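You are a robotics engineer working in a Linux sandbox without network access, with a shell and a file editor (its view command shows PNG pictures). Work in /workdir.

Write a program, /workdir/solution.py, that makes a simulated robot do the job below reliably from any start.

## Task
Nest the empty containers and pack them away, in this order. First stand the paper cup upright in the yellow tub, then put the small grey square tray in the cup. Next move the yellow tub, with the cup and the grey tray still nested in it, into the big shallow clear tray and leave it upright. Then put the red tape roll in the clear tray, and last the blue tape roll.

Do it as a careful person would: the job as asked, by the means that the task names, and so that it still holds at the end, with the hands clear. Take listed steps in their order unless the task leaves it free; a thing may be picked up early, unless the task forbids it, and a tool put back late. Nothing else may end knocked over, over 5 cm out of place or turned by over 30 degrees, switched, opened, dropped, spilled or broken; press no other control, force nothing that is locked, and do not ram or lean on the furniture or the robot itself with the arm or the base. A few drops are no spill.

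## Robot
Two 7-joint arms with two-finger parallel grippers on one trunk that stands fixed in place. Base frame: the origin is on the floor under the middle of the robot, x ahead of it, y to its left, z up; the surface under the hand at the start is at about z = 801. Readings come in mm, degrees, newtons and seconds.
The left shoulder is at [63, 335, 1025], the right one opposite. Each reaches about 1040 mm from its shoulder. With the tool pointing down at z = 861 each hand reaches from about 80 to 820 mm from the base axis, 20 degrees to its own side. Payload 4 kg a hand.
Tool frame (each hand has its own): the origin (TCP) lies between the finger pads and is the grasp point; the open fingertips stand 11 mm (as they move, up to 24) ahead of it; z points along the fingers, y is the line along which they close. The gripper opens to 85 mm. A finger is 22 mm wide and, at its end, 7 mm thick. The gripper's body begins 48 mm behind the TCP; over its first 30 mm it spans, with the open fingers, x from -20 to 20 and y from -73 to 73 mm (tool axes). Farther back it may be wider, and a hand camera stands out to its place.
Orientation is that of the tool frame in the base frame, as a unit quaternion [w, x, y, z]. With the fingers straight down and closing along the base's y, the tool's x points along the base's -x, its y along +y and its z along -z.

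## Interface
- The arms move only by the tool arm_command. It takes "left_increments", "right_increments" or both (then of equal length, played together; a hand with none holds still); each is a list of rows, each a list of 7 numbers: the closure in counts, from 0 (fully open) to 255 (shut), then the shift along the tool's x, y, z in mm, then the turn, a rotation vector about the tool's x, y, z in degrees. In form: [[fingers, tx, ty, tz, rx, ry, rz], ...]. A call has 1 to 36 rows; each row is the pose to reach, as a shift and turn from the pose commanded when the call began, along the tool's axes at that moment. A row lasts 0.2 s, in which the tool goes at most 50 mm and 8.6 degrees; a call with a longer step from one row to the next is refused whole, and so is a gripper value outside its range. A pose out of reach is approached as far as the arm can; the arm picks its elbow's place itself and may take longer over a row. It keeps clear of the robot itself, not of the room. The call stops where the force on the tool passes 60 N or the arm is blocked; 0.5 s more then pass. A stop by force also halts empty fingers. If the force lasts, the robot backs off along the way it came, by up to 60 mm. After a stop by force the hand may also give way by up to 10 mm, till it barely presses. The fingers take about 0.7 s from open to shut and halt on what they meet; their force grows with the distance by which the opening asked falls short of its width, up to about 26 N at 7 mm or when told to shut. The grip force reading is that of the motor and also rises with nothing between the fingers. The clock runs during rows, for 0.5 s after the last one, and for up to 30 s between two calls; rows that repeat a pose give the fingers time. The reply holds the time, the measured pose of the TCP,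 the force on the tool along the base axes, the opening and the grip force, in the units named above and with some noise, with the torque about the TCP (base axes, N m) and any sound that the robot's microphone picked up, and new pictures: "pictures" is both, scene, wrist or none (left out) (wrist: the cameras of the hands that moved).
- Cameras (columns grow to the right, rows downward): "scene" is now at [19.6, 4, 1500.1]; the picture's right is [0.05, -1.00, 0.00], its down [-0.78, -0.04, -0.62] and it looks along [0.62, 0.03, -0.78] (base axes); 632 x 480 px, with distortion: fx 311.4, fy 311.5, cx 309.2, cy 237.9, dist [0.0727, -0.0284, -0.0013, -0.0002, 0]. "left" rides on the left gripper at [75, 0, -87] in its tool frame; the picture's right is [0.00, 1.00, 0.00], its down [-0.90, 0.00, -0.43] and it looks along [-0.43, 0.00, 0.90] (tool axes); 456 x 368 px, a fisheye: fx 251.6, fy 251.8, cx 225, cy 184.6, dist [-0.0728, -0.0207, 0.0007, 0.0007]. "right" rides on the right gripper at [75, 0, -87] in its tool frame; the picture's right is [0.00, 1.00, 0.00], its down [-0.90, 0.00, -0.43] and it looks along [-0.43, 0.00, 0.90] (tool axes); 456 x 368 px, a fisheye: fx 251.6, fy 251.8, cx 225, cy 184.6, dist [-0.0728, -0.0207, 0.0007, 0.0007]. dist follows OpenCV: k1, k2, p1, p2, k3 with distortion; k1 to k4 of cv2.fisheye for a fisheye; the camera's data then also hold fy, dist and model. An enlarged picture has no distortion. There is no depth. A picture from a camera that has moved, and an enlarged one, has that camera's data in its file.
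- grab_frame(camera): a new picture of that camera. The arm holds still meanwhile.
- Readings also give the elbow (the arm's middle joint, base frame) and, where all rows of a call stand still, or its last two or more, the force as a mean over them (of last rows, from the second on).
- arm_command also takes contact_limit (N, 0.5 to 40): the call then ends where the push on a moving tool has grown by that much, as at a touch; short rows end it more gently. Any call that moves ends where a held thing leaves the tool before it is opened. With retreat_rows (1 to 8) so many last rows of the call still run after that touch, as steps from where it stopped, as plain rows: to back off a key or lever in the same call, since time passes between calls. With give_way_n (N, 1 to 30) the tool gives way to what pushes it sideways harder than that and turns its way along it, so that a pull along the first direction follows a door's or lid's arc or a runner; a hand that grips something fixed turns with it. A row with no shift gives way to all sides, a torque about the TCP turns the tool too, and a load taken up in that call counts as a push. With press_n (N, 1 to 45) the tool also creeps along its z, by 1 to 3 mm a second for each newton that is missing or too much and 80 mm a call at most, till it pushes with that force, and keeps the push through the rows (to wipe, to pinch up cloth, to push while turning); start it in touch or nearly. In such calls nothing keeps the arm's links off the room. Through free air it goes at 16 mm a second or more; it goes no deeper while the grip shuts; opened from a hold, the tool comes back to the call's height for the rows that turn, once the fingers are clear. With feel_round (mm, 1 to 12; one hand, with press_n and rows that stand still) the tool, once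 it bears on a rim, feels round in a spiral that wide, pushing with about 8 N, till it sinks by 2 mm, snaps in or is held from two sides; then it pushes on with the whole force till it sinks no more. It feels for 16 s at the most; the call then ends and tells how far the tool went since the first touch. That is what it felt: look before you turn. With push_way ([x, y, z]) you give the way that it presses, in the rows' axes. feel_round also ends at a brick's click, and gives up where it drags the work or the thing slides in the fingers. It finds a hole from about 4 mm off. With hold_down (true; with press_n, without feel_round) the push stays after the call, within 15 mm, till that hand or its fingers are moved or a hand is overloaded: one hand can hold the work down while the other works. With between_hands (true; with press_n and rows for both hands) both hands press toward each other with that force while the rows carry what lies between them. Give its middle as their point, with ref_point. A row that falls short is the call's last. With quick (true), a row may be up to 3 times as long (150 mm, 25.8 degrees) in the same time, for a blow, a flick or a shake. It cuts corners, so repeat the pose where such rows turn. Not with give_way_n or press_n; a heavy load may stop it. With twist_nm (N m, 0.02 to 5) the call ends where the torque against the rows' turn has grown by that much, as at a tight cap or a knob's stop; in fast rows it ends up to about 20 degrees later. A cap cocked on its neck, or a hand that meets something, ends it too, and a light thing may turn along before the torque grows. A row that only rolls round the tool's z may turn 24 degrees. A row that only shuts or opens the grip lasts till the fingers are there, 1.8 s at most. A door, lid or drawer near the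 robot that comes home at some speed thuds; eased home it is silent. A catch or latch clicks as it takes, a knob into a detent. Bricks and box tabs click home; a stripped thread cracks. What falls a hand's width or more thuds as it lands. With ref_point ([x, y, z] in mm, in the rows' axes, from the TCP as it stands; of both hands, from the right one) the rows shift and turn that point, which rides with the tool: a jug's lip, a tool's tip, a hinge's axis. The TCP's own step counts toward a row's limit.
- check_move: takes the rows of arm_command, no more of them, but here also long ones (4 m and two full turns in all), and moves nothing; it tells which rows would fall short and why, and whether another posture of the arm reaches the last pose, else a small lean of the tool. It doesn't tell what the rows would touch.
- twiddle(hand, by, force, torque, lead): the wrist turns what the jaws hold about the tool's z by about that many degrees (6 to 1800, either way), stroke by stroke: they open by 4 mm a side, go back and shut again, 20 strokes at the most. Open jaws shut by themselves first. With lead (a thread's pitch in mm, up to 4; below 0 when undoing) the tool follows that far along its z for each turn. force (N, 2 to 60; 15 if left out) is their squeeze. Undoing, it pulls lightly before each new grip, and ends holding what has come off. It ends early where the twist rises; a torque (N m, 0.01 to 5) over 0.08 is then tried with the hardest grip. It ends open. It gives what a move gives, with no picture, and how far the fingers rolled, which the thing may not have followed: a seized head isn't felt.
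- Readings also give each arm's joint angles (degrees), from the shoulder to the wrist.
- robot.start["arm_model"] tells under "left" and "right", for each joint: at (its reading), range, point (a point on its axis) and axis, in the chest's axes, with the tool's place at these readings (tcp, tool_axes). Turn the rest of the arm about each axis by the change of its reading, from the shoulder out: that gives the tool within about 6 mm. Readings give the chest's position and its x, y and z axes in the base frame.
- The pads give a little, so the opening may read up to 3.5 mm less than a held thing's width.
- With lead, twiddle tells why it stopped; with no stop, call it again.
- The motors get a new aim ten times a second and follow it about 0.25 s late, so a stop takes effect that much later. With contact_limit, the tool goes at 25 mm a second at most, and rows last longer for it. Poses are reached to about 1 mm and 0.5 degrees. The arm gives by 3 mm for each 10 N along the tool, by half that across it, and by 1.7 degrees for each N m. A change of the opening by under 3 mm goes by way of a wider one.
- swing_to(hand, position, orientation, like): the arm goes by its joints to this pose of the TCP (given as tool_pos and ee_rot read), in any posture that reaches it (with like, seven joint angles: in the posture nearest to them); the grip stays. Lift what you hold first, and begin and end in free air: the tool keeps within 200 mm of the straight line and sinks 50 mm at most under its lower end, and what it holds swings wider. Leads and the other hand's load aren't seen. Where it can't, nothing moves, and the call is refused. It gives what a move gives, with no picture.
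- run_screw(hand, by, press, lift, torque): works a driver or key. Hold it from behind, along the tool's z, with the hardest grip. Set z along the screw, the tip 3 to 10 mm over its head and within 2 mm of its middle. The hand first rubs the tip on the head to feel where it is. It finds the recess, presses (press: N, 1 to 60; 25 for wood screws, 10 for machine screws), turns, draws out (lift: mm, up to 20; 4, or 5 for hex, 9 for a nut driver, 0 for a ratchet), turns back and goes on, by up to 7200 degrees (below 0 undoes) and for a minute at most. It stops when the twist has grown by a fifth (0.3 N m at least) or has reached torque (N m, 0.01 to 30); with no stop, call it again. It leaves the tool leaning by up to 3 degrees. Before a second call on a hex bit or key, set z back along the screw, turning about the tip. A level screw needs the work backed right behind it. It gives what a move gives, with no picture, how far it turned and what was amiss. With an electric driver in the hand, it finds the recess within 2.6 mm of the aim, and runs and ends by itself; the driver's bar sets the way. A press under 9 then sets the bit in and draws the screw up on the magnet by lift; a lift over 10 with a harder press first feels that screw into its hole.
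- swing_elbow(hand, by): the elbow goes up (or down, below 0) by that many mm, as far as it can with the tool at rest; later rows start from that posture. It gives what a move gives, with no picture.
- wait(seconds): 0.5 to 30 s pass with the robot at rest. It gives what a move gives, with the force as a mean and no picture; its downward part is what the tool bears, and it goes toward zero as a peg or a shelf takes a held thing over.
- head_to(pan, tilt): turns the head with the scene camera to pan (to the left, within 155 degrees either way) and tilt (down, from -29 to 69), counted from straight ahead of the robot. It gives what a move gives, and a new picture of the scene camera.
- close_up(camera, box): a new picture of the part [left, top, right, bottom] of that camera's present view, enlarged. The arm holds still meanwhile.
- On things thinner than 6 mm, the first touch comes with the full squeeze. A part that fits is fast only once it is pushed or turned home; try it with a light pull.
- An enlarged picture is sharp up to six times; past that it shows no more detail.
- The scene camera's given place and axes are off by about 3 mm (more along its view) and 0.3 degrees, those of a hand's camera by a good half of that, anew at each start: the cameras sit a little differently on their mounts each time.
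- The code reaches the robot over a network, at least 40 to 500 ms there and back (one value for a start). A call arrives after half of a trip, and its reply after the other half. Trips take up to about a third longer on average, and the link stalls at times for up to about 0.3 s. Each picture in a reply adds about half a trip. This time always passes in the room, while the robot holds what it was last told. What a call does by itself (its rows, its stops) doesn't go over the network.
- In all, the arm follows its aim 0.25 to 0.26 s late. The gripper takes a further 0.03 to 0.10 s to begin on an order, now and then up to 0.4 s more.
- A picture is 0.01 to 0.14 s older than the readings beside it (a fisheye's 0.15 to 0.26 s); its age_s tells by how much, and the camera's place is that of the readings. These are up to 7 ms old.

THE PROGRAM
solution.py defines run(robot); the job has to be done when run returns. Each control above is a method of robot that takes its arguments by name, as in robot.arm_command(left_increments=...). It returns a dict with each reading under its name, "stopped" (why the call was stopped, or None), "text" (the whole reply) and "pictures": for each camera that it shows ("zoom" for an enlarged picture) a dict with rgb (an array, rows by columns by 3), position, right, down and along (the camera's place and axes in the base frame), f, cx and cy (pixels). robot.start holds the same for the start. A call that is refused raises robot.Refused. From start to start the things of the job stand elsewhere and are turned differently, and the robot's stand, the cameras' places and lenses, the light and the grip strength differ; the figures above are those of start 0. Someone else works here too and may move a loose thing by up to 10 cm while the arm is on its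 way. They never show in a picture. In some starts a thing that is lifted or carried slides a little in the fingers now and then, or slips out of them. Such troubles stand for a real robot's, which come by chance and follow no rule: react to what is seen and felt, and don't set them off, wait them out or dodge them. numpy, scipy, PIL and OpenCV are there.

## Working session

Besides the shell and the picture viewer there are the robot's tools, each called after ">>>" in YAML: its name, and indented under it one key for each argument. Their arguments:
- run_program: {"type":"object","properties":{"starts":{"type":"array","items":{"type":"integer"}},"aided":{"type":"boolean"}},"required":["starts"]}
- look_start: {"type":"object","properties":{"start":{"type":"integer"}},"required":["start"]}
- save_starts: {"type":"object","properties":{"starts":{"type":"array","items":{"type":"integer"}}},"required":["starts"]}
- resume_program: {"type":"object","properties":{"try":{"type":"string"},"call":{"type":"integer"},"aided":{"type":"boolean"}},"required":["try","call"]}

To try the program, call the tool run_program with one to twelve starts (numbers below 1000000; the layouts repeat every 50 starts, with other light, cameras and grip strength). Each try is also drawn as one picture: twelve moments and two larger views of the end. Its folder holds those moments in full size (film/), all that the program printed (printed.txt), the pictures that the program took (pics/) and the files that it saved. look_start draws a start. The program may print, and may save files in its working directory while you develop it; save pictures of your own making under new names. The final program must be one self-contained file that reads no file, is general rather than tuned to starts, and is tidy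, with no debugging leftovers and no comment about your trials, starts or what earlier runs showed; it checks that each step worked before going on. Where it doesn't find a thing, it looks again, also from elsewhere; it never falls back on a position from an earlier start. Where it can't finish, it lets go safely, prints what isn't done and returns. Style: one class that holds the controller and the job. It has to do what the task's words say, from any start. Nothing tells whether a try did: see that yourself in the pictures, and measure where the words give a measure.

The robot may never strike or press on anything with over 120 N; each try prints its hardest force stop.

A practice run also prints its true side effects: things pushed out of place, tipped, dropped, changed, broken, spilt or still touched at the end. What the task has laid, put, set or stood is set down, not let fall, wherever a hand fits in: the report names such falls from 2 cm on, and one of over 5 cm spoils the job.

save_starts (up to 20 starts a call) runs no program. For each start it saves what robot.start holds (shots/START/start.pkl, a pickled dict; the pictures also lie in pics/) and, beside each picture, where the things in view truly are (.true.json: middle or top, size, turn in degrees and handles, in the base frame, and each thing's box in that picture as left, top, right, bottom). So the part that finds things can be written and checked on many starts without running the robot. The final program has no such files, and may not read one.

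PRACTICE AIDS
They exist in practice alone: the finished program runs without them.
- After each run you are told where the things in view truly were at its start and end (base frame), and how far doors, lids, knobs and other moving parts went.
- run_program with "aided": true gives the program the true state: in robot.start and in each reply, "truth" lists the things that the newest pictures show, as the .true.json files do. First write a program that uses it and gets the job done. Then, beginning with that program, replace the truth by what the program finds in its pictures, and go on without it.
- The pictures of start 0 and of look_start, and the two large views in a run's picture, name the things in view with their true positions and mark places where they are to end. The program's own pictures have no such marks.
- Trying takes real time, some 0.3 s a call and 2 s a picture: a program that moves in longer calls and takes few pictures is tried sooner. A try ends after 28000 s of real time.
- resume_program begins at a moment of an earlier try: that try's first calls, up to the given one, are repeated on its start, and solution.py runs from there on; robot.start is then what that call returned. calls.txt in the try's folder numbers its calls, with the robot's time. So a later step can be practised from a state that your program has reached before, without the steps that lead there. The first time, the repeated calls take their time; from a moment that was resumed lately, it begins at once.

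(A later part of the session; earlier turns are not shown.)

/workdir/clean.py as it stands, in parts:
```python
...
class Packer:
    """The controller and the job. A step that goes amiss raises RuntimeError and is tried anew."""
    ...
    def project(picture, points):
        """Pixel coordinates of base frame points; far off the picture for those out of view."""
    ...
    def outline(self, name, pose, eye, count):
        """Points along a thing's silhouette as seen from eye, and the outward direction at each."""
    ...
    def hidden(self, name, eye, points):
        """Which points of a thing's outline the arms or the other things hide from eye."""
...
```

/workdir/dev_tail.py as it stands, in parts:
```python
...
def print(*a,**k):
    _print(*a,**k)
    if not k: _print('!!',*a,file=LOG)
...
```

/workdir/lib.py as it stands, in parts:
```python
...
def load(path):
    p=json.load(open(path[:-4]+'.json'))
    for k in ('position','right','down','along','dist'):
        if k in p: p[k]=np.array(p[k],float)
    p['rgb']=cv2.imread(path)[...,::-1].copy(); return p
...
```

```bash
cd /workdir; awk '/PLAN#239/,/ROUND 285/' runs/008_start50/log.txt | grep -v see# | cut -c1-330; ls runs/008_start50 runs/008_start50/pics | head -150 | tr '\n' ' '
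```

```text
PLAN#239 blue->tray left cost 137 lean 30 pick [ 503.9 -260.6  834.3] place [878.4  60.9 838.3] 0.2s
  #240 arm_com left n10 cl [ 557.6  195.  1019.2] w44.5 F[-0.3, 0.6, -0.3] q[  0  21 -19  89   6  56   7] stray 40 room 339 t400.9  
  #241 arm_com left n10 cl [ 535.5 -180.8  963.1] w44.5 F[0.2, 0.3, -0.5] q[ 36  40 -19  73  18  42 -10] stray 52 room 284 t403.6  
  #242 swing_e left n0 cl [ 535.  -180.5  963.6] w44.5 F[-0.4, 0.5, 0.6] q[42 39 -9 73  8 41 -2] stray 28 room 286 t404.9  
  #243 arm_com left n3 cl [ 493.8 -254.6  964.4] w44.5 F[0.5, 0.0, -0.2] q[49 42 -9 68  9 40 -6] stray 28 room 226 t406.3  
  #246 arm_com left n1 cl [ 502.1 -266.5  964.3] w44.5 F[0.5, 0.1, 0.2] q[49 44 -9 64  9 42 -5] stray 28 room 216 t409.3  
  #247 arm_com left n33 cl4 [ 502.3 -263.4  868.3] w44.5 F[-0.5, 0.2, -0.6] q[49 49 -7 73 10 28 -6] stray 25 room 220 t416.7  
  #250 arm_com left n1 cl [ 500.9 -263.5  867.9] w44.5 F[0.1, 0.5, -0.5] q[50 49 -7 73 10 28 -7] stray 23 room 220 t418.9  
  #251 arm_com left n1 cl4 [ 499.8 -262.6  867.5] w44.5 F[0.2, -0.2, 0.9] q[51 49 -6 73 10 29 -8] stray 20 room 217 t419.8  
  #252 arm_com left n12 cl3 [ 506.6 -268.2  833.6] w44.5 F[-0.2, -0.4, 0.5] q[51 53 -5 72 10 26 -8] stray 22 room 212 t422.8  
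  #253 arm_com left n2 cl [ 506.  -268.   834.8] w19.8 F[-0.1, 0.1, 0.6] q[50 53 -6 72 10 26 -8] stray 22 room 213 t424.3  
  #254 arm_com left n3 cl [ 505.5 -267.7  905.8] w0.1 F[0.4, 0.0, -0.5] q[50 47 -7 69 10 34 -7] stray 22 room 214 t425.6  
!! Looking again: the blue tape roll slipped out of the fingers.
ROUND 254
  #255 arm_com left n2 cl [ 505.3 -268.   906.6] w9.9 F[-0.6, -0.2, 0.0] q[50 47 -7 69 10 34 -7] stray 22 room 214 t426.8  
  #256 arm_com left n10 cl [586.5  46.8 990.5] w9.9 F[0.1, 0.2, 0.2] q[23 28 -7 83  4 48  5] stray 21 room 405 t429.6  
  #257 arm_com left n10 cl [ 443.1  371.3 1122.1] w9.9 F[-0.3, 0.2, -0.3] q[-4  5  4 88 -2 81 19] stray 5 room 229 t432.4  
  #258 arm_com left n4 cl [ 332.7  450.1 1190.6] w9.9 F[0.3, 1.3, -0.9] q[-12  -2  11  82   0 100  23] stray 8 room 198 t433.9  
PLAN#264 blue->tray left cost 137 lean 30 pick [ 524.5 -261.2  834.3] place [878.4  60.9 838.3] 0.2s
  #265 arm_com left n10 cl [ 561.1  193.8 1019. ] w44.8 F[0.3, 0.0, -0.2] q[10 20 -5 89  0 56 14] stray 16 room 349 t440.1  
  #266 arm_com left n10 cl [ 556.7 -183.9  967.1] w44.8 F[0.7, 0.4, -0.7] q[40 41 -9 68  5 44  3] stray 29 room 285 t442.7  
  #267 arm_com left n2 cl [ 517.8 -253.   965. ] w44.8 F[0.4, 0.2, 1.0] q[47 44 -9 65  6 42  1] stray 31 room 232 t443.8  
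  #270 arm_com left n1 cl [ 523.8 -263.6  964.8] w44.8 F[-0.1, 0.0, 0.1] q[47 46 -9 61  6 44  2] stray 27 room 223 t446.0  
  #271 arm_com left n33 cl4 [ 524.5 -261.6  867.3] w44.8 F[-0.1, 0.0, 0.3] q[47 51 -8 69  7 31  1] stray 27 room 225 t453.3  
  #274 arm_com left n1 cl [ 522.1 -263.9  867.6] w44.8 F[-0.1, 0.5, 0.6] q[47 51 -8 69  7 31  0] stray 29 room 222 t455.5  
  #275 arm_com left n1 cl4 [ 522.  -263.1  868.1] w44.8 F[0.8, -0.5, -0.4] q[47 51 -8 69  7 30  1] stray 27 room 224 t456.3  
  #276 arm_com left n12 cl3 [ 526.8 -272.   835. ] w44.8 F[-0.5, -0.7, 0.1] q[47 55 -8 68  7 28  1] stray 27 room 215 t459.4  
  #277 arm_com left n2 cl [ 526.6 -271.8  835. ] w18.4 F[-0.1, -0.6, -0.3] q[47 55 -8 68  7 28  1] stray 27 room 215 t460.8  
  #278 arm_com left n3 cl [ 524.2 -272.2  905.6] w18.0 F[0.5, -0.2, -1.2] q[47 50 -9 64  7 37  1] stray 29 room 213 t462.1  
  load#280 blue q1.00 before [ 489.7 -302.3  884.7] ERR [-1.3  1.7 -0.3] yaw 0.0 tilt 0/2 after [ 490.9 -304.   885. ] ERR [-0.1  0.   0. ] yaw 0.0 tilt 1/2
  #281 arm_com left n10 cl [ 682.  -176.   961.8] w18.0 F[0.9, -0.2, -0.8] q[36 53 -7 46  4 51  3] stray 24 room 297 t466.3  
  #282 arm_com left n10 cl [841.7   4.7 965. ] w17.5 F[-0.1, 0.0, -0.4] q[21 65 -4 19  2 66  5] stray 10 room 283 t469.1  
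  #283 arm_com left n3 cl [878.7  61.8 943.3] w17.5 F[-0.7, 0.3, -0.4] q[17 70 -4 11  1 68  5] stray 10 room 230 t470.5  
  load#285 blue q1.00 before [867.7  16.7 921.6] ERR [-1.3 -0.3  0.6] yaw 0.0 tilt 1/6 after [868.6  16.4 921.1] ERR [-0.4 -0.6  0.1] yaw 0.0 tilt 4/6
!! Looking again: no clear way into the clear tray.
ROUND 285
runs/008_start50: calls.txt film film.png log.txt pics printed.txt solution.py st003.pkl st012.pkl st016.pkl st023.pkl st029.pkl st039.pkl st048.pkl st052.pkl st059.pkl st065.pkl st074.pkl st077.pkl st086.pkl st090.pkl st097.pkl st103.pkl st108.pkl st113.pkl st118.pkl st123.pkl st128.pkl st134.pkl st139.pkl st144.pkl st149.pkl st154.pkl st159.pkl st167.pkl st176.pkl st180.pkl st187.pkl st191.pkl st199.pkl st208.pkl st212.pkl st219.pkl st224.pkl st234.pkl st245.pkl st249.pkl st259.pkl st269.pkl st273.pkl st280.pkl st285.pkl st289.pkl st297.pkl st306.pkl st310.pkl st317.pkl st321.pkl st329.pkl  runs/008_start50/pics: 000_left.json 000_left.png 000_right.json 000_right.png 000_scene.json 000_scene.png 005_scene.json 005_scene.png 006_zoom.json 006_zoom.png 007_zoom.json 007_zoom.png 008_zoom.json 008_zoom.png 009_zoom.json 009_zoom.png 010_zoom.json 010_zoom.png 011_zoom.json 011_zoom.png 015_right.json 015_right.png 020_right.json 020_right.png 028_right.json 028_right.png 035_right.json 035_right.png 049_scene.json 049_scene.png 050_zoom.json 050_zoom.png 051_zoom.json 051_zoom.png 052_zoom.json 052_zoom.png 053_zoom.json 053_zoom.png 054_zoom.json 054_zoom.png 055_zoom.json 055_zoom.png 059_left.json 059_left.png 064_left.json 064_left.png 072_left.json 072_left.png 080_left.json 080_left.png 091_left.json 091_left.png 094_scene.json 094_scene.png 095_zoom.json 095_zoom.png 096_zoom.json 096_zoom.png 097_zoom.json 097_zoom.png 098_zoom.json 098_zoom.png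 099_zoom.json 099_zoom.png 104_right.json 104_right.png 109_right.json 109_right.png 117_right.json 117_right.png 124_right.json 124_right.png 130_right.json 130_right.png 136_right.json 136_right.png 142_right.json 142_right.png 148_right.json 148_right.png 154_right.json 154_right.png 161_right.json 161_right.png 167_right.json 167_right.png 172_right.json 172_right.png 
```

```bash
cd /workdir; cat > tmp/show.py <<'EOF'
import sys,pickle,numpy as np,cv2
sys.path.insert(0,'/workdir')
import clean as C
from scipy.spatial.transform import Rotation
def state(f):
    d=pickle.load(open(f,'rb'))
    class R: start=d['readings']
    P=C.Packer(R); P.__dict__.update(d['state']); P.readings=d['readings']
    return P,d
def draw(P,pic,poses,k=2):
    im=cv2.resize(pic['rgb'],None,fx=k,fy=k,interpolation=cv2.INTER_CUBIC)
    for n,T in poses:
        pts,_=P.outline(n,T,pic['position'],90)
        for u,h in zip(P.project(pic,pts),P.hidden(n,pic['position'],pts)):
            cv2.circle(im,(int((u[0]+.5)*k),int((u[1]+.5)*k)),1,(255,0,255) if h else (0,255,0),-1)
    return im
def tile(ims,cols,out):
    h=max(i.shape[0] for i in ims); w=max(i.shape[1] for i in ims)
    rows=-(-len(ims)//cols); M=np.zeros((rows*h,cols*w,3),np.uint8)
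    for j,i in enumerate(ims): M[j//cols*h:j//cols*h+i.shape[0],j%cols*w:j%cols*w+i.shape[1]]=i
    cv2.imwrite(out,M[...,::-1])
if __name__=='__main__':
    ims=[]
    for f in sys.argv[2:]:
        P,d=state(f); ims.append(draw(P,d['picture'],P.poses.items(),1.5))
    tile(ims,int(sys.argv[1]),'/workdir/tmp/show.png')
EOF
python3 tmp/show.py 2 runs/008_start50/st{090,097,108,187}.pkl; python3 -c "
import pickle
d=pickle.load(open('runs/008_start50/st097.pkl','rb')); print(d['truth']['tub'])"
```

```text
{'name': 'yellow parts tub', 'centre': [460.0, 103.0, 835.0], 'size': [130.0, 100.0, 55.0], 'yaw': -62.0, 'tilt': 3, 'foot_top_z': [804.0, 866.0]}
```

View /workdir/tmp/show.png

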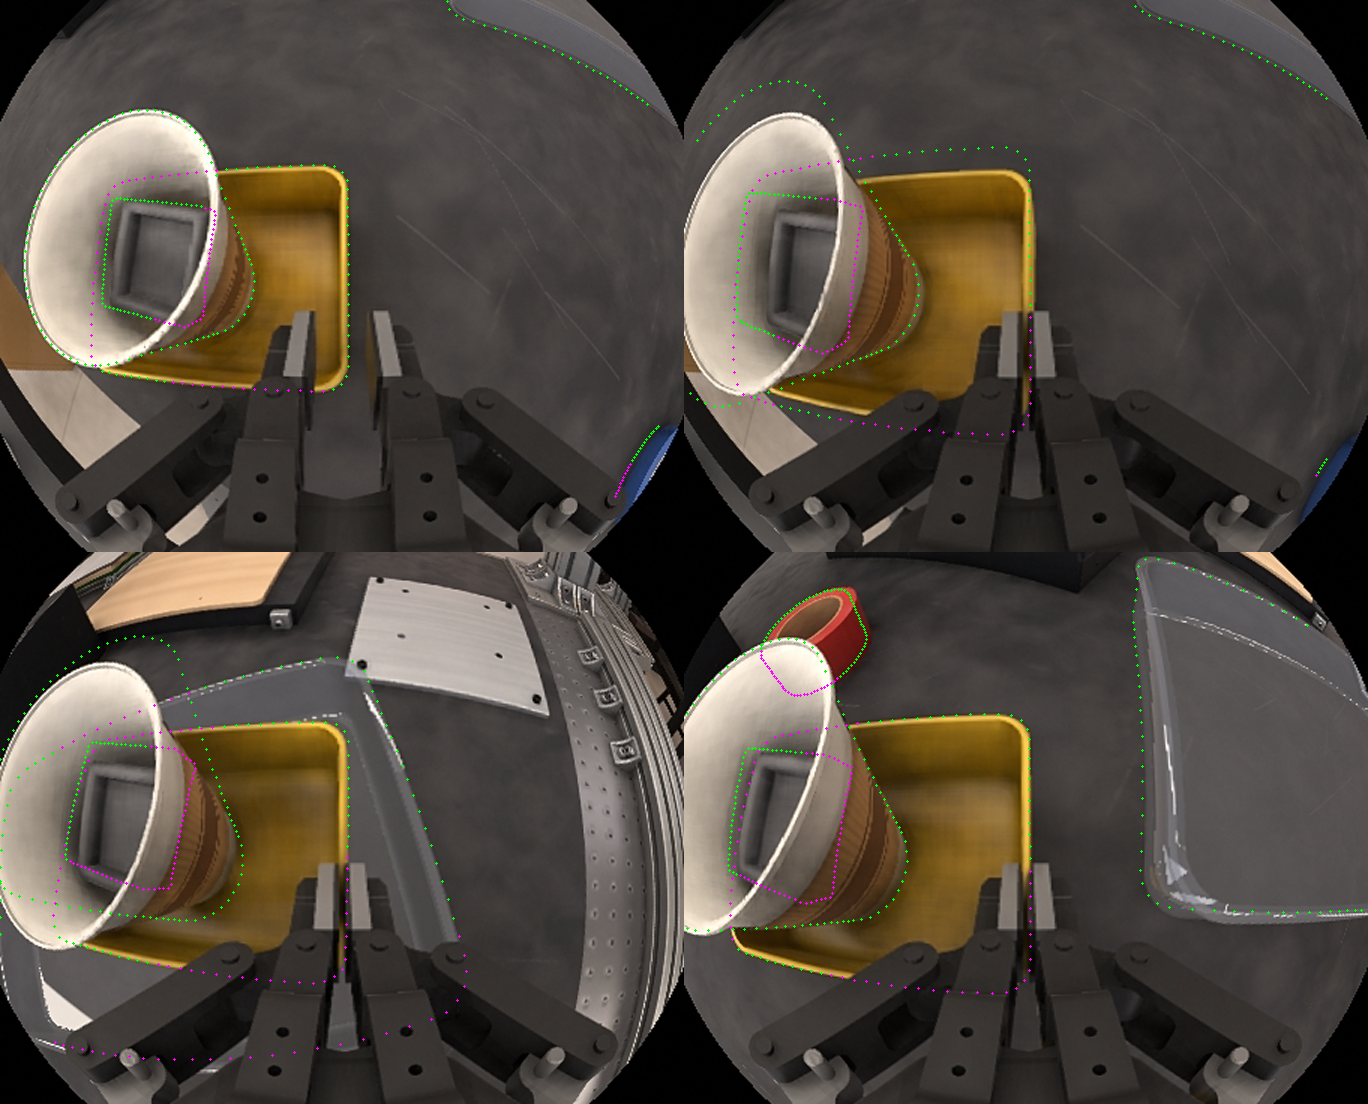

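>>> run_program:
  starts: [51,52,53,54,55,56,57,58]
  aided: true

```text
start 51: the program ran to its end; ended at 565 s after 339 calls; force stops 0; side effects: none; picture: runs/009_start51/film.png
truly, at the start (base frame, mm): paper cup middle [538.0, -162.0, 858.0], turned 27.0 degrees; count tub top [588.0, 69.0, 805.0], turned 14.0 degrees; bracket tray middle [462.0, 63.0, 809.0], turned -41.0 degrees; yellow parts tub middle [588.0, 69.0, 829.0], turned 14.0 degrees; tub tray top [986.0, -238.0, 805.0], turned 108.0 degrees; tape roll middle [684.0, 381.0, 825.0], turned -18.0 degrees; clear top tray middle [986.0, -238.0, 832.0], turned 108.0 degrees; masking tape middle [550.0, -355.0, 814.0], turned -22.0 degrees
truly, at the end (base frame, mm): paper cup middle [606.0, 72.0, 862.0], turned 45.0 degrees; count tub top [588.0, 69.0, 805.0], turned 14.0 degrees; bracket tray middle [487.0, 199.0, 809.0], turned -15.0 degrees; yellow parts tub middle [588.0, 69.0, 829.0], turned 14.0 degrees; tub tray top [986.0, -238.0, 805.0], turned 108.0 degrees; tape roll middle [684.0, 381.0, 825.0], turned -18.0 degrees; clear top tray middle [986.0, -238.0, 832.0], turned 108.0 degrees; masking tape middle [550.0, -355.0, 814.0], turned -22.0 degrees
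Looking again: no clear way into the paper cup.
Looking again: no clear way into the paper cup.
Looking again: no clear way into the paper cup.
Looking again: no clear way into the paper cup.
Looking again: no clear way into the paper cup.
Looking again: no clear way into the paper cup.
Looking again: no clear way into the paper cup.
Looking again: no clear way into the paper cup.
Not done: the grey tray does not stand in the paper cup.
Not done: the yellow tub does not stand in the clear tray.
Not done: the red tape roll does not stand in the clear tray.
Not done: the blue tape roll does not stand in the clear tray.
cup>tub:r17 grey>cup:l12 grey>cup:l12 grey>cup:l12 grey>cup:l12 grey>cup:l12 grey>cup:l12 grey>cup:l12 grey>cup:l12 | corner [ 367.3 -423. ] room 175 j5 20.3

start 52: the program ran to its end; ended at 559 s after 339 calls; force stops 0; side effects: none; picture: runs/009_start52/film.png
truly, at the start (base frame, mm): paper cup middle [454.0, -79.0, 858.0], turned 180.0 degrees; count tub top [380.0, 69.0, 805.0], turned 157.0 degrees; bracket tray middle [292.0, 227.0, 809.0], turned 98.0 degrees; yellow parts tub middle [380.0, 69.0, 829.0], turned 157.0 degrees; tub tray top [804.0, -113.0, 805.0], turned 160.0 degrees; tape roll middle [484.0, 379.0, 825.0], turned -123.0 degrees; clear top tray middle [804.0, -113.0, 832.0], turned 160.0 degrees; masking tape middle [301.0, -281.0, 814.0], turned -104.0 degrees
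truly, at the end (base frame, mm): paper cup middle [402.0, 61.0, 862.0], turned -168.0 degrees; count tub top [380.0, 69.0, 805.0], turned 157.0 degrees; bracket tray middle [413.0, -150.0, 809.0], turned 30.0 degrees; yellow parts tub middle [380.0, 69.0, 829.0], turned 157.0 degrees; tub tray top [804.0, -113.0, 805.0], turned 160.0 degrees; tape roll middle [484.0, 379.0, 825.0], turned -123.0 degrees; clear top tray middle [804.0, -113.0, 832.0], turned 160.0 degrees; masking tape middle [301.0, -281.0, 814.0], turned -104.0 degrees; taped riser block middle [552.0, 662.0, 881.0], turned -90.0 degrees; long spacer block middle [442.0, -436.0, 825.0], turned -90.0 degrees
Looking again: no clear way into the paper cup.
Looking again: no clear way into the paper cup.
Looking again: no clear way into the paper cup.
Looking again: no clear way into the paper cup.
Looking again: no clear way into the paper cup.
Looking again: no clear way into the paper cup.
Looking again: no clear way into the paper cup.
Looking again: no clear way into the paper cup.
Not done: the grey tray does not stand in the paper cup.
Not done: the yellow tub does not stand in the clear tray.
Not done: the red tape roll does not stand in the clear tray.
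Not done: the blue tape roll does not stand in the clear tray.
cup>tub:l17 grey>cup:r12 grey>cup:r12 grey>cup:r12 grey>cup:r12 grey>cup:r12 grey>cup:r12 grey>cup:r12 grey>cup:r12 | corner [ 193.6 -375. ] room 68 j5 15.3

start 53: the program ran to its end; ended at 369 s after 251 calls; force stops 0; side effects: none; picture: runs/009_start53/film.png
truly, at the start (base frame, mm): paper cup middle [495.0, -100.0, 858.0], turned 162.0 degrees; count tub top [425.0, 168.0, 805.0], turned -124.0 degrees; bracket tray middle [516.0, 347.0, 809.0], turned 7.0 degrees; yellow parts tub middle [425.0, 168.0, 829.0], turned -124.0 degrees; tub tray top [1002.0, -35.0, 805.0], turned -17.0 degrees; tape roll middle [623.0, 325.0, 825.0], turned -6.0 degrees; clear top tray middle [1002.0, -35.0, 832.0], turned -17.0 degrees; masking tape middle [580.0, -283.0, 814.0], turned -49.0 degrees
truly, at the end (base frame, mm): paper cup middle [1053.0, -32.0, 866.0], turned 156.0 degrees; count tub top [1039.0, -27.0, 809.0], turned -155.0 degrees; bracket tray middle [1053.0, -32.0, 870.0], turned -101.0 degrees; yellow parts tub middle [1039.0, -27.0, 833.0], turned -155.0 degrees; tub tray top [1002.0, -35.0, 805.0], turned -17.0 degrees; tape roll middle [923.0, -73.0, 829.0], turned -33.0 degrees; clear top tray middle [1002.0, -35.0, 832.0], turned -17.0 degrees; masking tape middle [914.0, 42.0, 818.0], turned -7.0 degrees
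Looking again: the paper cup slipped out of the fingers.
cup>tub:l17 cup>tub:l17 grey>cup:l12 tub>None:r29 tub>tray:r58 red>tray:r40 blue>tray:l40 | corner [ 339.1 -361. ] room 90 j5 31.8

start 54: the program ran to its end; ended at 536 s after 316 calls; force stops 0; side effects: none; picture: runs/009_start54/film.png
truly, at the start (base frame, mm): paper cup middle [481.0, -162.0, 858.0], turned 22.0 degrees; count tub top [507.0, -27.0, 805.0], turned -2.0 degrees; bracket tray middle [593.0, 172.0, 809.0], turned 43.0 degrees; yellow parts tub middle [507.0, -27.0, 829.0], turned -2.0 degrees; tub tray top [860.0, -158.0, 805.0], turned -114.0 degrees; tape roll middle [711.0, 301.0, 825.0], turned -82.0 degrees; clear top tray middle [860.0, -158.0, 832.0], turned -114.0 degrees; masking tape middle [425.0, -307.0, 814.0], turned 78.0 degrees
truly, at the end (base frame, mm): paper cup middle [525.0, -30.0, 862.0], turned 43.0 degrees; count tub top [507.0, -27.0, 805.0], turned -2.0 degrees; bracket tray middle [463.0, 150.0, 809.0], turned 91.0 degrees; yellow parts tub middle [507.0, -27.0, 829.0], turned -2.0 degrees; tub tray top [860.0, -158.0, 805.0], turned -114.0 degrees; tape roll middle [711.0, 301.0, 825.0], turned -82.0 degrees; clear top tray middle [860.0, -158.0, 832.0], turned -114.0 degrees; masking tape middle [425.0, -307.0, 814.0], turned 78.0 degrees
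Looking again: the paper cup is not where it was.
Looking again: no clear way into the paper cup.
Looking again: no clear way into the paper cup.
Looking again: no clear way into the paper cup.
Looking again: no clear way into the paper cup.
Looking again: no clear way into the paper cup.
Looking again: no clear way into the paper cup.
Looking again: no clear way into the paper cup.
Not done: the grey tray does not stand in the paper cup.
Not done: the yellow tub does not stand in the clear tray.
Not done: the red tape roll does not stand in the clear tray.
Not done: the blue tape roll does not stand in the clear tray.
cup>tub:r17 cup>tub:r17 grey>cup:l12 grey>cup:l12 grey>cup:l12 grey>cup:l12 grey>cup:l12 grey>cup:l12 grey>cup:l12 | corner [ 343.4 -423. ] room 144 j5 18.2

start 55: the program ran to its end; ended at 582 s after 352 calls; force stops 0; side effects: none; picture: runs/009_start55/film.png
truly, at the start (base frame, mm): paper cup middle [450.0, -201.0, 858.0], turned -36.0 degrees; count tub top [555.0, -34.0, 805.0], turned -95.0 degrees; bracket tray middle [569.0, 185.0, 809.0], turned 36.0 degrees; yellow parts tub middle [555.0, -34.0, 829.0], turned -95.0 degrees; tub tray top [960.0, -35.0, 805.0], turned -177.0 degrees; tape roll middle [710.0, 437.0, 825.0], turned 83.0 degrees; clear top tray middle [960.0, -35.0, 832.0], turned -177.0 degrees; masking tape middle [406.0, -345.0, 814.0], turned 164.0 degrees
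truly, at the end (base frame, mm): paper cup middle [556.0, -15.0, 862.0], turned -24.0 degrees; count tub top [555.0, -34.0, 805.0], turned -95.0 degrees; bracket tray middle [459.0, 198.0, 809.0], turned 44.0 degrees; yellow parts tub middle [555.0, -34.0, 829.0], turned -95.0 degrees; tub tray top [960.0, -35.0, 805.0], turned -177.0 degrees; tape roll middle [710.0, 437.0, 825.0], turned 83.0 degrees; clear top tray middle [960.0, -35.0, 832.0], turned -177.0 degrees; masking tape middle [406.0, -345.0, 814.0], turned 164.0 degrees
Looking again: no clear way into the paper cup.
Looking again: no clear way into the paper cup.
Looking again: no clear way into the paper cup.
Looking again: no clear way into the paper cup.
Looking again: no clear way into the paper cup.
Looking again: no clear way into the paper cup.
Looking again: no clear way into the paper cup.
Looking again: no clear way into the paper cup.
Not done: the grey tray does not stand in the paper cup.
Not done: the yellow tub does not stand in the clear tray.
Not done: the red tape roll does not stand in the clear tray.
Not done: the blue tape roll does not stand in the clear tray.
cup>tub:r17 grey>cup:l12 grey>cup:l12 grey>cup:l12 grey>cup:l12 grey>cup:l12 grey>cup:l12 grey>cup:l12 grey>cup:l12 | corner [ 339.1 -427. ] room 118 j5 8.0

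start 56: the program ran to its end; ended at 636 s after 335 calls; force stops 0; side effects: none; picture: runs/009_start56/film.png
truly, at the start (base frame, mm): paper cup middle [517.0, -145.0, 858.0], turned 68.0 degrees; count tub top [541.0, 7.0, 805.0], turned -117.0 degrees; bracket tray middle [509.0, 258.0, 809.0], turned -2.0 degrees; yellow parts tub middle [541.0, 7.0, 829.0], turned -117.0 degrees; tub tray top [978.0, -164.0, 805.0], turned 45.0 degrees; tape roll middle [741.0, 423.0, 825.0], turned 123.0 degrees; clear top tray middle [978.0, -164.0, 832.0], turned 45.0 degrees; masking tape middle [602.0, -336.0, 814.0], turned -146.0 degrees
truly, at the end (base frame, mm): paper cup middle [1051.0, -123.0, 866.0], turned -48.0 degrees; bracket tray middle [1052.0, -122.0, 870.0], turned 158.0 degrees; yellow parts tub middle [1039.0, -111.0, 833.0], turned 122.0 degrees; tub tray top [978.0, -164.0, 805.0], turned 45.0 degrees; tape roll middle [929.0, -144.0, 829.0], turned 74.0 degrees; clear top tray middle [978.0, -164.0, 832.0], turned 45.0 degrees; masking tape middle [924.0, -253.0, 818.0], turned -119.0 degrees
Looking again: the yellow tub did not come to stand.
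Looking again: the yellow tub did not come to stand.
cup>tub:r17 grey>cup:l12 tub>None:r15 tub>tray:r58 tub>tray:r58 tub>tray:r58 red>tray:l54 blue>tray:r30 | corner [ 369.5 -415. ] room 66 j5 33.6

start 57: the program ran to its end; ended at 333 s after 219 calls; force stops 0; side effects: none; picture: runs/009_start57/film.png
truly, at the start (base frame, mm): paper cup middle [437.0, -351.0, 858.0], turned -124.0 degrees; count tub top [603.0, -122.0, 805.0], turned 89.0 degrees; bracket tray middle [584.0, 227.0, 809.0], turned 179.0 degrees; yellow parts tub middle [603.0, -122.0, 829.0], turned 89.0 degrees; tub tray top [918.0, -59.0, 805.0], turned -155.0 degrees; tape roll middle [736.0, 238.0, 825.0], turned 86.0 degrees; clear top tray middle [918.0, -59.0, 832.0], turned -155.0 degrees; masking tape middle [409.0, -165.0, 814.0], turned -44.0 degrees
truly, at the end (base frame, mm): paper cup middle [949.0, -15.0, 866.0], turned -96.0 degrees; count tub top [952.0, -30.0, 809.0], turned 100.0 degrees; bracket tray middle [948.0, -15.0, 870.0], turned 110.0 degrees; yellow parts tub middle [952.0, -30.0, 833.0], turned 100.0 degrees; tub tray top [918.0, -59.0, 805.0], turned -155.0 degrees; tape roll middle [872.0, -145.0, 829.0], turned 68.0 degrees; clear top tray middle [918.0, -59.0, 832.0], turned -155.0 degrees; masking tape middle [790.0, -62.0, 818.0], turned -70.0 degrees
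Looking again: the paper cup is not where it was.
cup>tub:r17 cup>tub:r17 grey>cup:l12 tub>tray:r43 red>tray:r40 blue>tray:r15 | corner [ 336.9 -423. ] room 107 j5 53.4

start 58: the program ran to its end; ended at 371 s after 220 calls; force stops 0; side effects: none; picture: runs/009_start58/film.png
truly, at the start (base frame, mm): paper cup middle [416.0, -127.0, 858.0], turned -104.0 degrees; count tub top [597.0, -45.0, 805.0], turned 168.0 degrees; bracket tray middle [383.0, 1.0, 809.0], turned -94.0 degrees; yellow parts tub middle [597.0, -45.0, 829.0], turned 168.0 degrees; tub tray top [915.0, -209.0, 805.0], turned -165.0 degrees; tape roll middle [767.0, 174.0, 825.0], turned 7.0 degrees; clear top tray middle [915.0, -209.0, 832.0], turned -165.0 degrees; masking tape middle [466.0, -417.0, 814.0], turned 9.0 degrees
truly, at the end (base frame, mm): paper cup middle [992.0, -196.0, 866.0], turned -105.0 degrees; count tub top [971.0, -204.0, 809.0], turned 180.0 degrees; bracket tray middle [991.0, -196.0, 873.0], turned 174.0 degrees; yellow parts tub middle [971.0, -204.0, 833.0], turned 180.0 degrees; tape roll middle [848.0, -163.0, 829.0], turned -17.0 degrees; clear top tray middle [915.0, -209.0, 832.0], turned -165.0 degrees; masking tape middle [816.0, -286.0, 818.0], turned 49.0 degrees
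Looking again: the yellow tub slipped out of the fingers.
Looking again: the red tape roll is not where it was.
cup>tub:r17 grey>cup:r12 tub>tray:r36 tub>tray:r36 red>tray:r40 red>tray:r30 blue>tray:r15 | corner [ 330.4 -471. ] room 108 j5 66.2
```

```bash
cd /workdir; for s in 51 52 54 55; do echo == $s; grep -E 'load.*grey|grey->cup|see.* (left|right) (grey)' runs/009_start$s/log.txt | head -11 | cut -c1-200; done; for s in 53 56 57 58; do echo == $s; grep -E 'load.*grey|grey->cup|nest' runs/009_start$s/log.txt | head -7 | cut -c1-200; done
```

```text
== 51
  see#12 right grey q0.67 NO [456.1  70.3 809. ] ERR [-5.9  7.3  0. ] yaw -0.1 tilt 0/0
  see#16 right grey q0.65 NO [455.   70.5 809. ] ERR [-7.   7.5  0. ] yaw -0.7 tilt 0/0
  see#27 right grey q0.92 ok [458.2  59.8 809. ] ERR [-3.8 -3.2  0. ] yaw 1.1 tilt 0/0
PLAN#41 grey->cup left cost 132 lean 12 pick [435.8  47.4 832.8] place [597.8  55.9 905.5] 0.1s
  see#46 left grey q0.89 ok [461.7  63.7 809. ] ERR [-0.3  0.7  0. ] yaw 0.3 tilt 0/0
  see#51 left grey q0.85 ok [459.3  65.1 809. ] ERR [-2.7  2.1  0. ] yaw 0.9 tilt 0/0
  load#60 grey q0.94 before [459.1  65.8 834.9] ERR [-2.9  1.8 -0.1] yaw -0.0 tilt 0/0 after [461.2  64.6 837. ] ERR [-0.8  0.6  2. ] yaw 0.0 tilt 2/0
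  load#64 grey q0.84 before [599.5  74.7 961.1] ERR [-0.5 -0.3  2.1] yaw 0.4 tilt 14/14 after [599.8  74.8 961.2] ERR [-0.2 -0.2  2.2] yaw -0.2 tilt 14/14
  load#69 grey q0.97 before [ 587.  -100.4  961.4] ERR [-1.  -0.4  1.4] yaw -0.8 tilt 0/1 after [584.6 -97.9 962.1] ERR [-3.4  2.1  2.1] yaw -0.3 tilt 2/1
PLAN#84 grey->cup left cost 131 lean 12 pick [595.8 -86.6 833. ] place [609.5  80.9 905.5] 0.1s
  see#88 left grey q0.95 ok [ 591.6 -102.1  809.1] ERR [ 0.6 -0.1  0.1] yaw -0.3 tilt 0/0
== 52
PLAN#50 grey->cup right cost 149 lean 12 pick [311.9 220.4 832.8] place [415.5  54.7 905.6] 0.1s
  see#55 right grey q0.97 ok [292.4 227.4 809. ] ERR [0.4 0.4 0. ] yaw 0.0 tilt 0/0
  see#60 right grey q0.87 ok [292.5 224.6 809. ] ERR [ 0.5 -2.4  0. ] yaw 0.5 tilt 0/0
  load#69 grey q1.00 before [292.3 224.4 832.8] ERR [ 1.3 -1.6 -0.2] yaw 0.7 tilt 0/0 after [291.8 225.6 835. ] ERR [ 0.8 -0.4  2. ] yaw 0.3 tilt 1/0
  load#73 grey q0.98 before [400.5  56.1 958.8] ERR [ 0.5 -0.9  1.8] yaw 0.1 tilt 15/15 after [400.3  56.4 959.5] ERR [ 0.3 -0.6  2.5] yaw -0.2 tilt 14/15
  load#77 grey q1.00 before [414.2 -98.6 968.7] ERR [ 0.2 -0.6  1.7] yaw -1.0 tilt 0/1 after [414.1 -98.7 968.5] ERR [ 0.1 -0.7  1.5] yaw -0.8 tilt 0/1
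PLAN#93 grey->cup right cost 135 lean 12 pick [397.8 -85.7 832.8] place [389.2  67.2 905.5] 0.1s
  see#96 right grey q0.94 ok [413.8 -98.5 809. ] ERR [-0.2 -0.5  0. ] yaw -0.9 tilt 0/0
  see#100 right grey q0.87 ok [411.8 -99.1 809. ] ERR [-2.2 -1.1  0. ] yaw -0.3 tilt 0/0
  load#107 grey q1.00 before [412.1 -99.4 832.9] ERR [-2.9 -0.4 -1.1] yaw -0.4 tilt 0/0 after [414.1 -98.9 835.4] ERR [-0.9  0.1  1.4] yaw -0.2 tilt 1/0
  load#111 grey q0.95 before [402.8  57.4 958.5] ERR [-0.2 -0.6  1.5] yaw -0.3 tilt 14/15 after [403.1  57.3 959.7] ERR [ 0.1 -0.7  2.7] yaw 0.2 tilt 14/15
== 54
  see#43 right grey q0.93 ok [598.9 177.7 809. ] ERR [5.9 5.7 0. ] yaw 0.0 tilt 0/0
PLAN#57 grey->cup left cost 134 lean 12 pick [578.9 155.8 832.8] place [527.5 -48.4 905.6] 0.1s
  see#61 left grey q0.97 ok [592.7 172.4 809. ] ERR [-0.3  0.4  0. ] yaw -0.1 tilt 0/0
  see#65 left grey q0.94 ok [593.  172.1 809. ] ERR [-0.   0.1  0. ] yaw -0.3 tilt 0/0
  load#72 grey q1.00 before [592.1 172.2 832.5] ERR [ 0.1  0.2 -1.5] yaw -0.2 tilt 0/2 after [592.1 171.7 829.8] ERR [ 0.1 -0.3 -4.2] yaw -0.1 tilt 1/2
  load#76 grey q0.65 before [530.1 -34.4 962.6] ERR [ 0.1 -0.4 -4.4] yaw 0.3 tilt 16/13 after [529.7 -36.  960.3] ERR [-0.3 -2.  -6.7] yaw 0.4 tilt 18/13
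  load#79 grey q1.00 before [563.  199.3 969.5] ERR [-0.   0.3 -6.5] yaw 0.5 tilt 1/5 after [563.5 199.7 971. ] ERR [ 0.5  0.7 -5. ] yaw 0.8 tilt 2/5
PLAN#94 grey->cup left cost 132 lean 12 pick [574.1 215.8 833. ] place [543.8 -28.3 905.7] 0.1s
  see#98 left grey q0.95 ok [562.4 200.6 809.1] ERR [-0.6  0.6  0.1] yaw -0.5 tilt 0/0
  see#102 left grey q0.93 ok [563.6 200.2 809.1] ERR [0.6 0.2 0.1] yaw 0.3 tilt 0/0
  load#109 grey q1.00 before [563.7 200.3 833.8] ERR [-0.3 -0.7 -1.2] yaw -0.0 tilt 0/3 after [563.5 200.9 831. ] ERR [-0.5 -0.1 -4. ] yaw -0.2 tilt 1/3
== 55
PLAN#45 grey->cup left cost 133 lean 12 pick [551.9 175.1 832.8] place [556.1 -31.2 905.6] 0.1s
  see#51 left grey q0.95 ok [569.6 185.5 809. ] ERR [0.6 0.5 0. ] yaw 0.1 tilt 0/0
  see#55 left grey q0.91 ok [569.5 185.3 809. ] ERR [0.5 0.3 0. ] yaw -0.9 tilt 0/0
  load#62 grey q1.00 before [569.9 186.1 834.5] ERR [-0.1  1.1 -1.5] yaw -0.2 tilt 0/2 after [569.9 185.8 832.3] ERR [-0.1  0.8 -3.7] yaw 0.5 tilt 1/2
  load#66 grey q0.67 before [557.7 -17.7 964.2] ERR [-0.3 -0.7 -3.8] yaw 0.2 tilt 16/13 after [557.5 -20.4 960.2] ERR [-0.5 -3.4 -7.8] yaw -0.0 tilt 19/13
  load#70 grey q0.99 before [459.  200.8 960.4] ERR [ 0.  -0.2 -8.6] yaw -0.0 tilt 0/6 after [460.  201.1 963.5] ERR [ 1.   0.1 -5.5] yaw 0.4 tilt 3/6
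PLAN#86 grey->cup left cost 130 lean 12 pick [441.3 186.3 833. ] place [556.1 -31.2 905.6] 0.1s
  see#89 left grey q0.96 ok [457.9 199.8 809.2] ERR [-0.1  0.8  0.2] yaw 0.3 tilt 0/0
  see#93 left grey q0.89 ok [458.  200.1 809.2] ERR [0.  1.1 0.2] yaw -0.6 tilt 0/0
  load#100 grey q1.00 before [458.  201.2 833.8] ERR [-0.   0.2 -1.2] yaw -0.0 tilt 0/1 after [458.  200.9 831.3] ERR [ 0.  -0.1 -3.7] yaw 0.4 tilt 1/1
  load#104 grey q0.78 before [562.1 -16.3 962.2] ERR [0.1 0.7 1.2] yaw 0.2 tilt 16/13 after [562.9 -18.1 959.2] ERR [ 0.9 -1.1 -1.8] yaw -0.6 tilt 18/13
== 53
PLAN#71 grey->cup left cost 131 lean 12 pick [511.1 375.5 832.8] place [452.6 191.3 905.6] 0.1s
  load#85 grey q0.99 before [514.  347.7 833.1] ERR [-2.   0.7 -0.9] yaw -0.6 tilt 0/1 after [515.2 347.7 834.9] ERR [-0.8  0.7  0.9] yaw -0.4 tilt 1/1
  load#89 grey q0.86 before [439.6 181.  958.3] ERR [0.6 1.  1.3] yaw -0.0 tilt 14/14 after [439.6 186.4 954. ] ERR [ 0.6  6.4 -3. ] yaw 0.8 tilt 17/14
PLAN#89 grey->cup left cost 57 lean 16 pick [451.8 191.6 984.6] place [452.8 182.3 907.3] 0.0s
  nest#96 q0.87 [441.7 176.1 868.5] ERR [0.7 5.1 2.5] yaw 1.1 tilt 14/18
== 56
PLAN#43 grey->cup left cost 131 lean 12 pick [500.2 277.1 832.8] place [554.4  29.  905.5] 0.1s
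  load#57 grey q1.00 before [507.3 258.7 833.5] ERR [-1.7  1.7 -0.5] yaw 0.2 tilt 0/1 after [508.6 258.1 836.2] ERR [-0.4  1.1  2.2] yaw 0.2 tilt 1/1
  load#62 grey q0.79 before [538.9  22.9 960.7] ERR [-0.1  0.9  1.7] yaw 0.0 tilt 13/13 after [538.5  22.2 962.5] ERR [-0.5  0.2  3.5] yaw -0.5 tilt 13/13
PLAN#62 grey->cup left cost 87 lean 9 pick [553.7  30.9 986.7] place [560.8  29.8 902.1] 0.0s
  nest#69 q0.93 [547.5  21.1 867.3] ERR [ 0.5 -0.9 -2.7] yaw -0.2 tilt 18/15
== 57
PLAN#58 grey->cup left cost 131 lean 12 pick [580.2 246.1 832.8] place [ 616.  -101.9  905.6] 0.1s
  load#73 grey q0.95 before [581.9 228.3 831.5] ERR [-2.1  1.3 -0.5] yaw -0.1 tilt 1/0 after [583.2 227.9 833.6] ERR [-0.8  0.9  1.6] yaw 0.1 tilt 1/0
  load#78 grey q0.84 before [ 603.  -110.9  957.1] ERR [0.  1.1 1.1] yaw -0.5 tilt 14/14 after [ 605.  -110.3  952.3] ERR [ 2.   1.7 -3.7] yaw 0.1 tilt 16/14
PLAN#78 grey->cup left cost 47 lean 13 pick [ 617.3 -102.4  984.5] place [614.9 -97.9 908.9] 0.0s
  nest#86 q0.92 [ 602.3 -107.7  861.6] ERR [ 1.3 -1.7 -5.4] yaw -1.2 tilt 14/12
== 58
PLAN#43 grey->cup right cost 136 lean 12 pick [351.7  -4.6 832.8] place [604.1 -37.1 905.6] 0.1s
  load#58 grey q1.00 before [380.5  -1.1 832.7] ERR [-1.5 -2.1 -1.3] yaw 0.0 tilt 0/1 after [380.7   0.3 834.7] ERR [-1.3 -0.7  0.7] yaw 0.3 tilt 1/1
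  load#63 grey q0.78 before [605.1 -52.4 958.6] ERR [-0.9 -0.4  6.6] yaw -0.6 tilt 14/14 after [605.9 -53.3 960.5] ERR [-0.1 -1.3  8.5] yaw -0.7 tilt 14/14
PLAN#63 grey->cup right cost 84 lean 10 pick [603.8 -36.4 985.1] place [614.1 -32.1 902.2] 0.0s
  nest#70 q0.74 [615.  -45.1 871.8] ERR [1.  0.9 2.8] yaw -1.2 tilt 16/15
```

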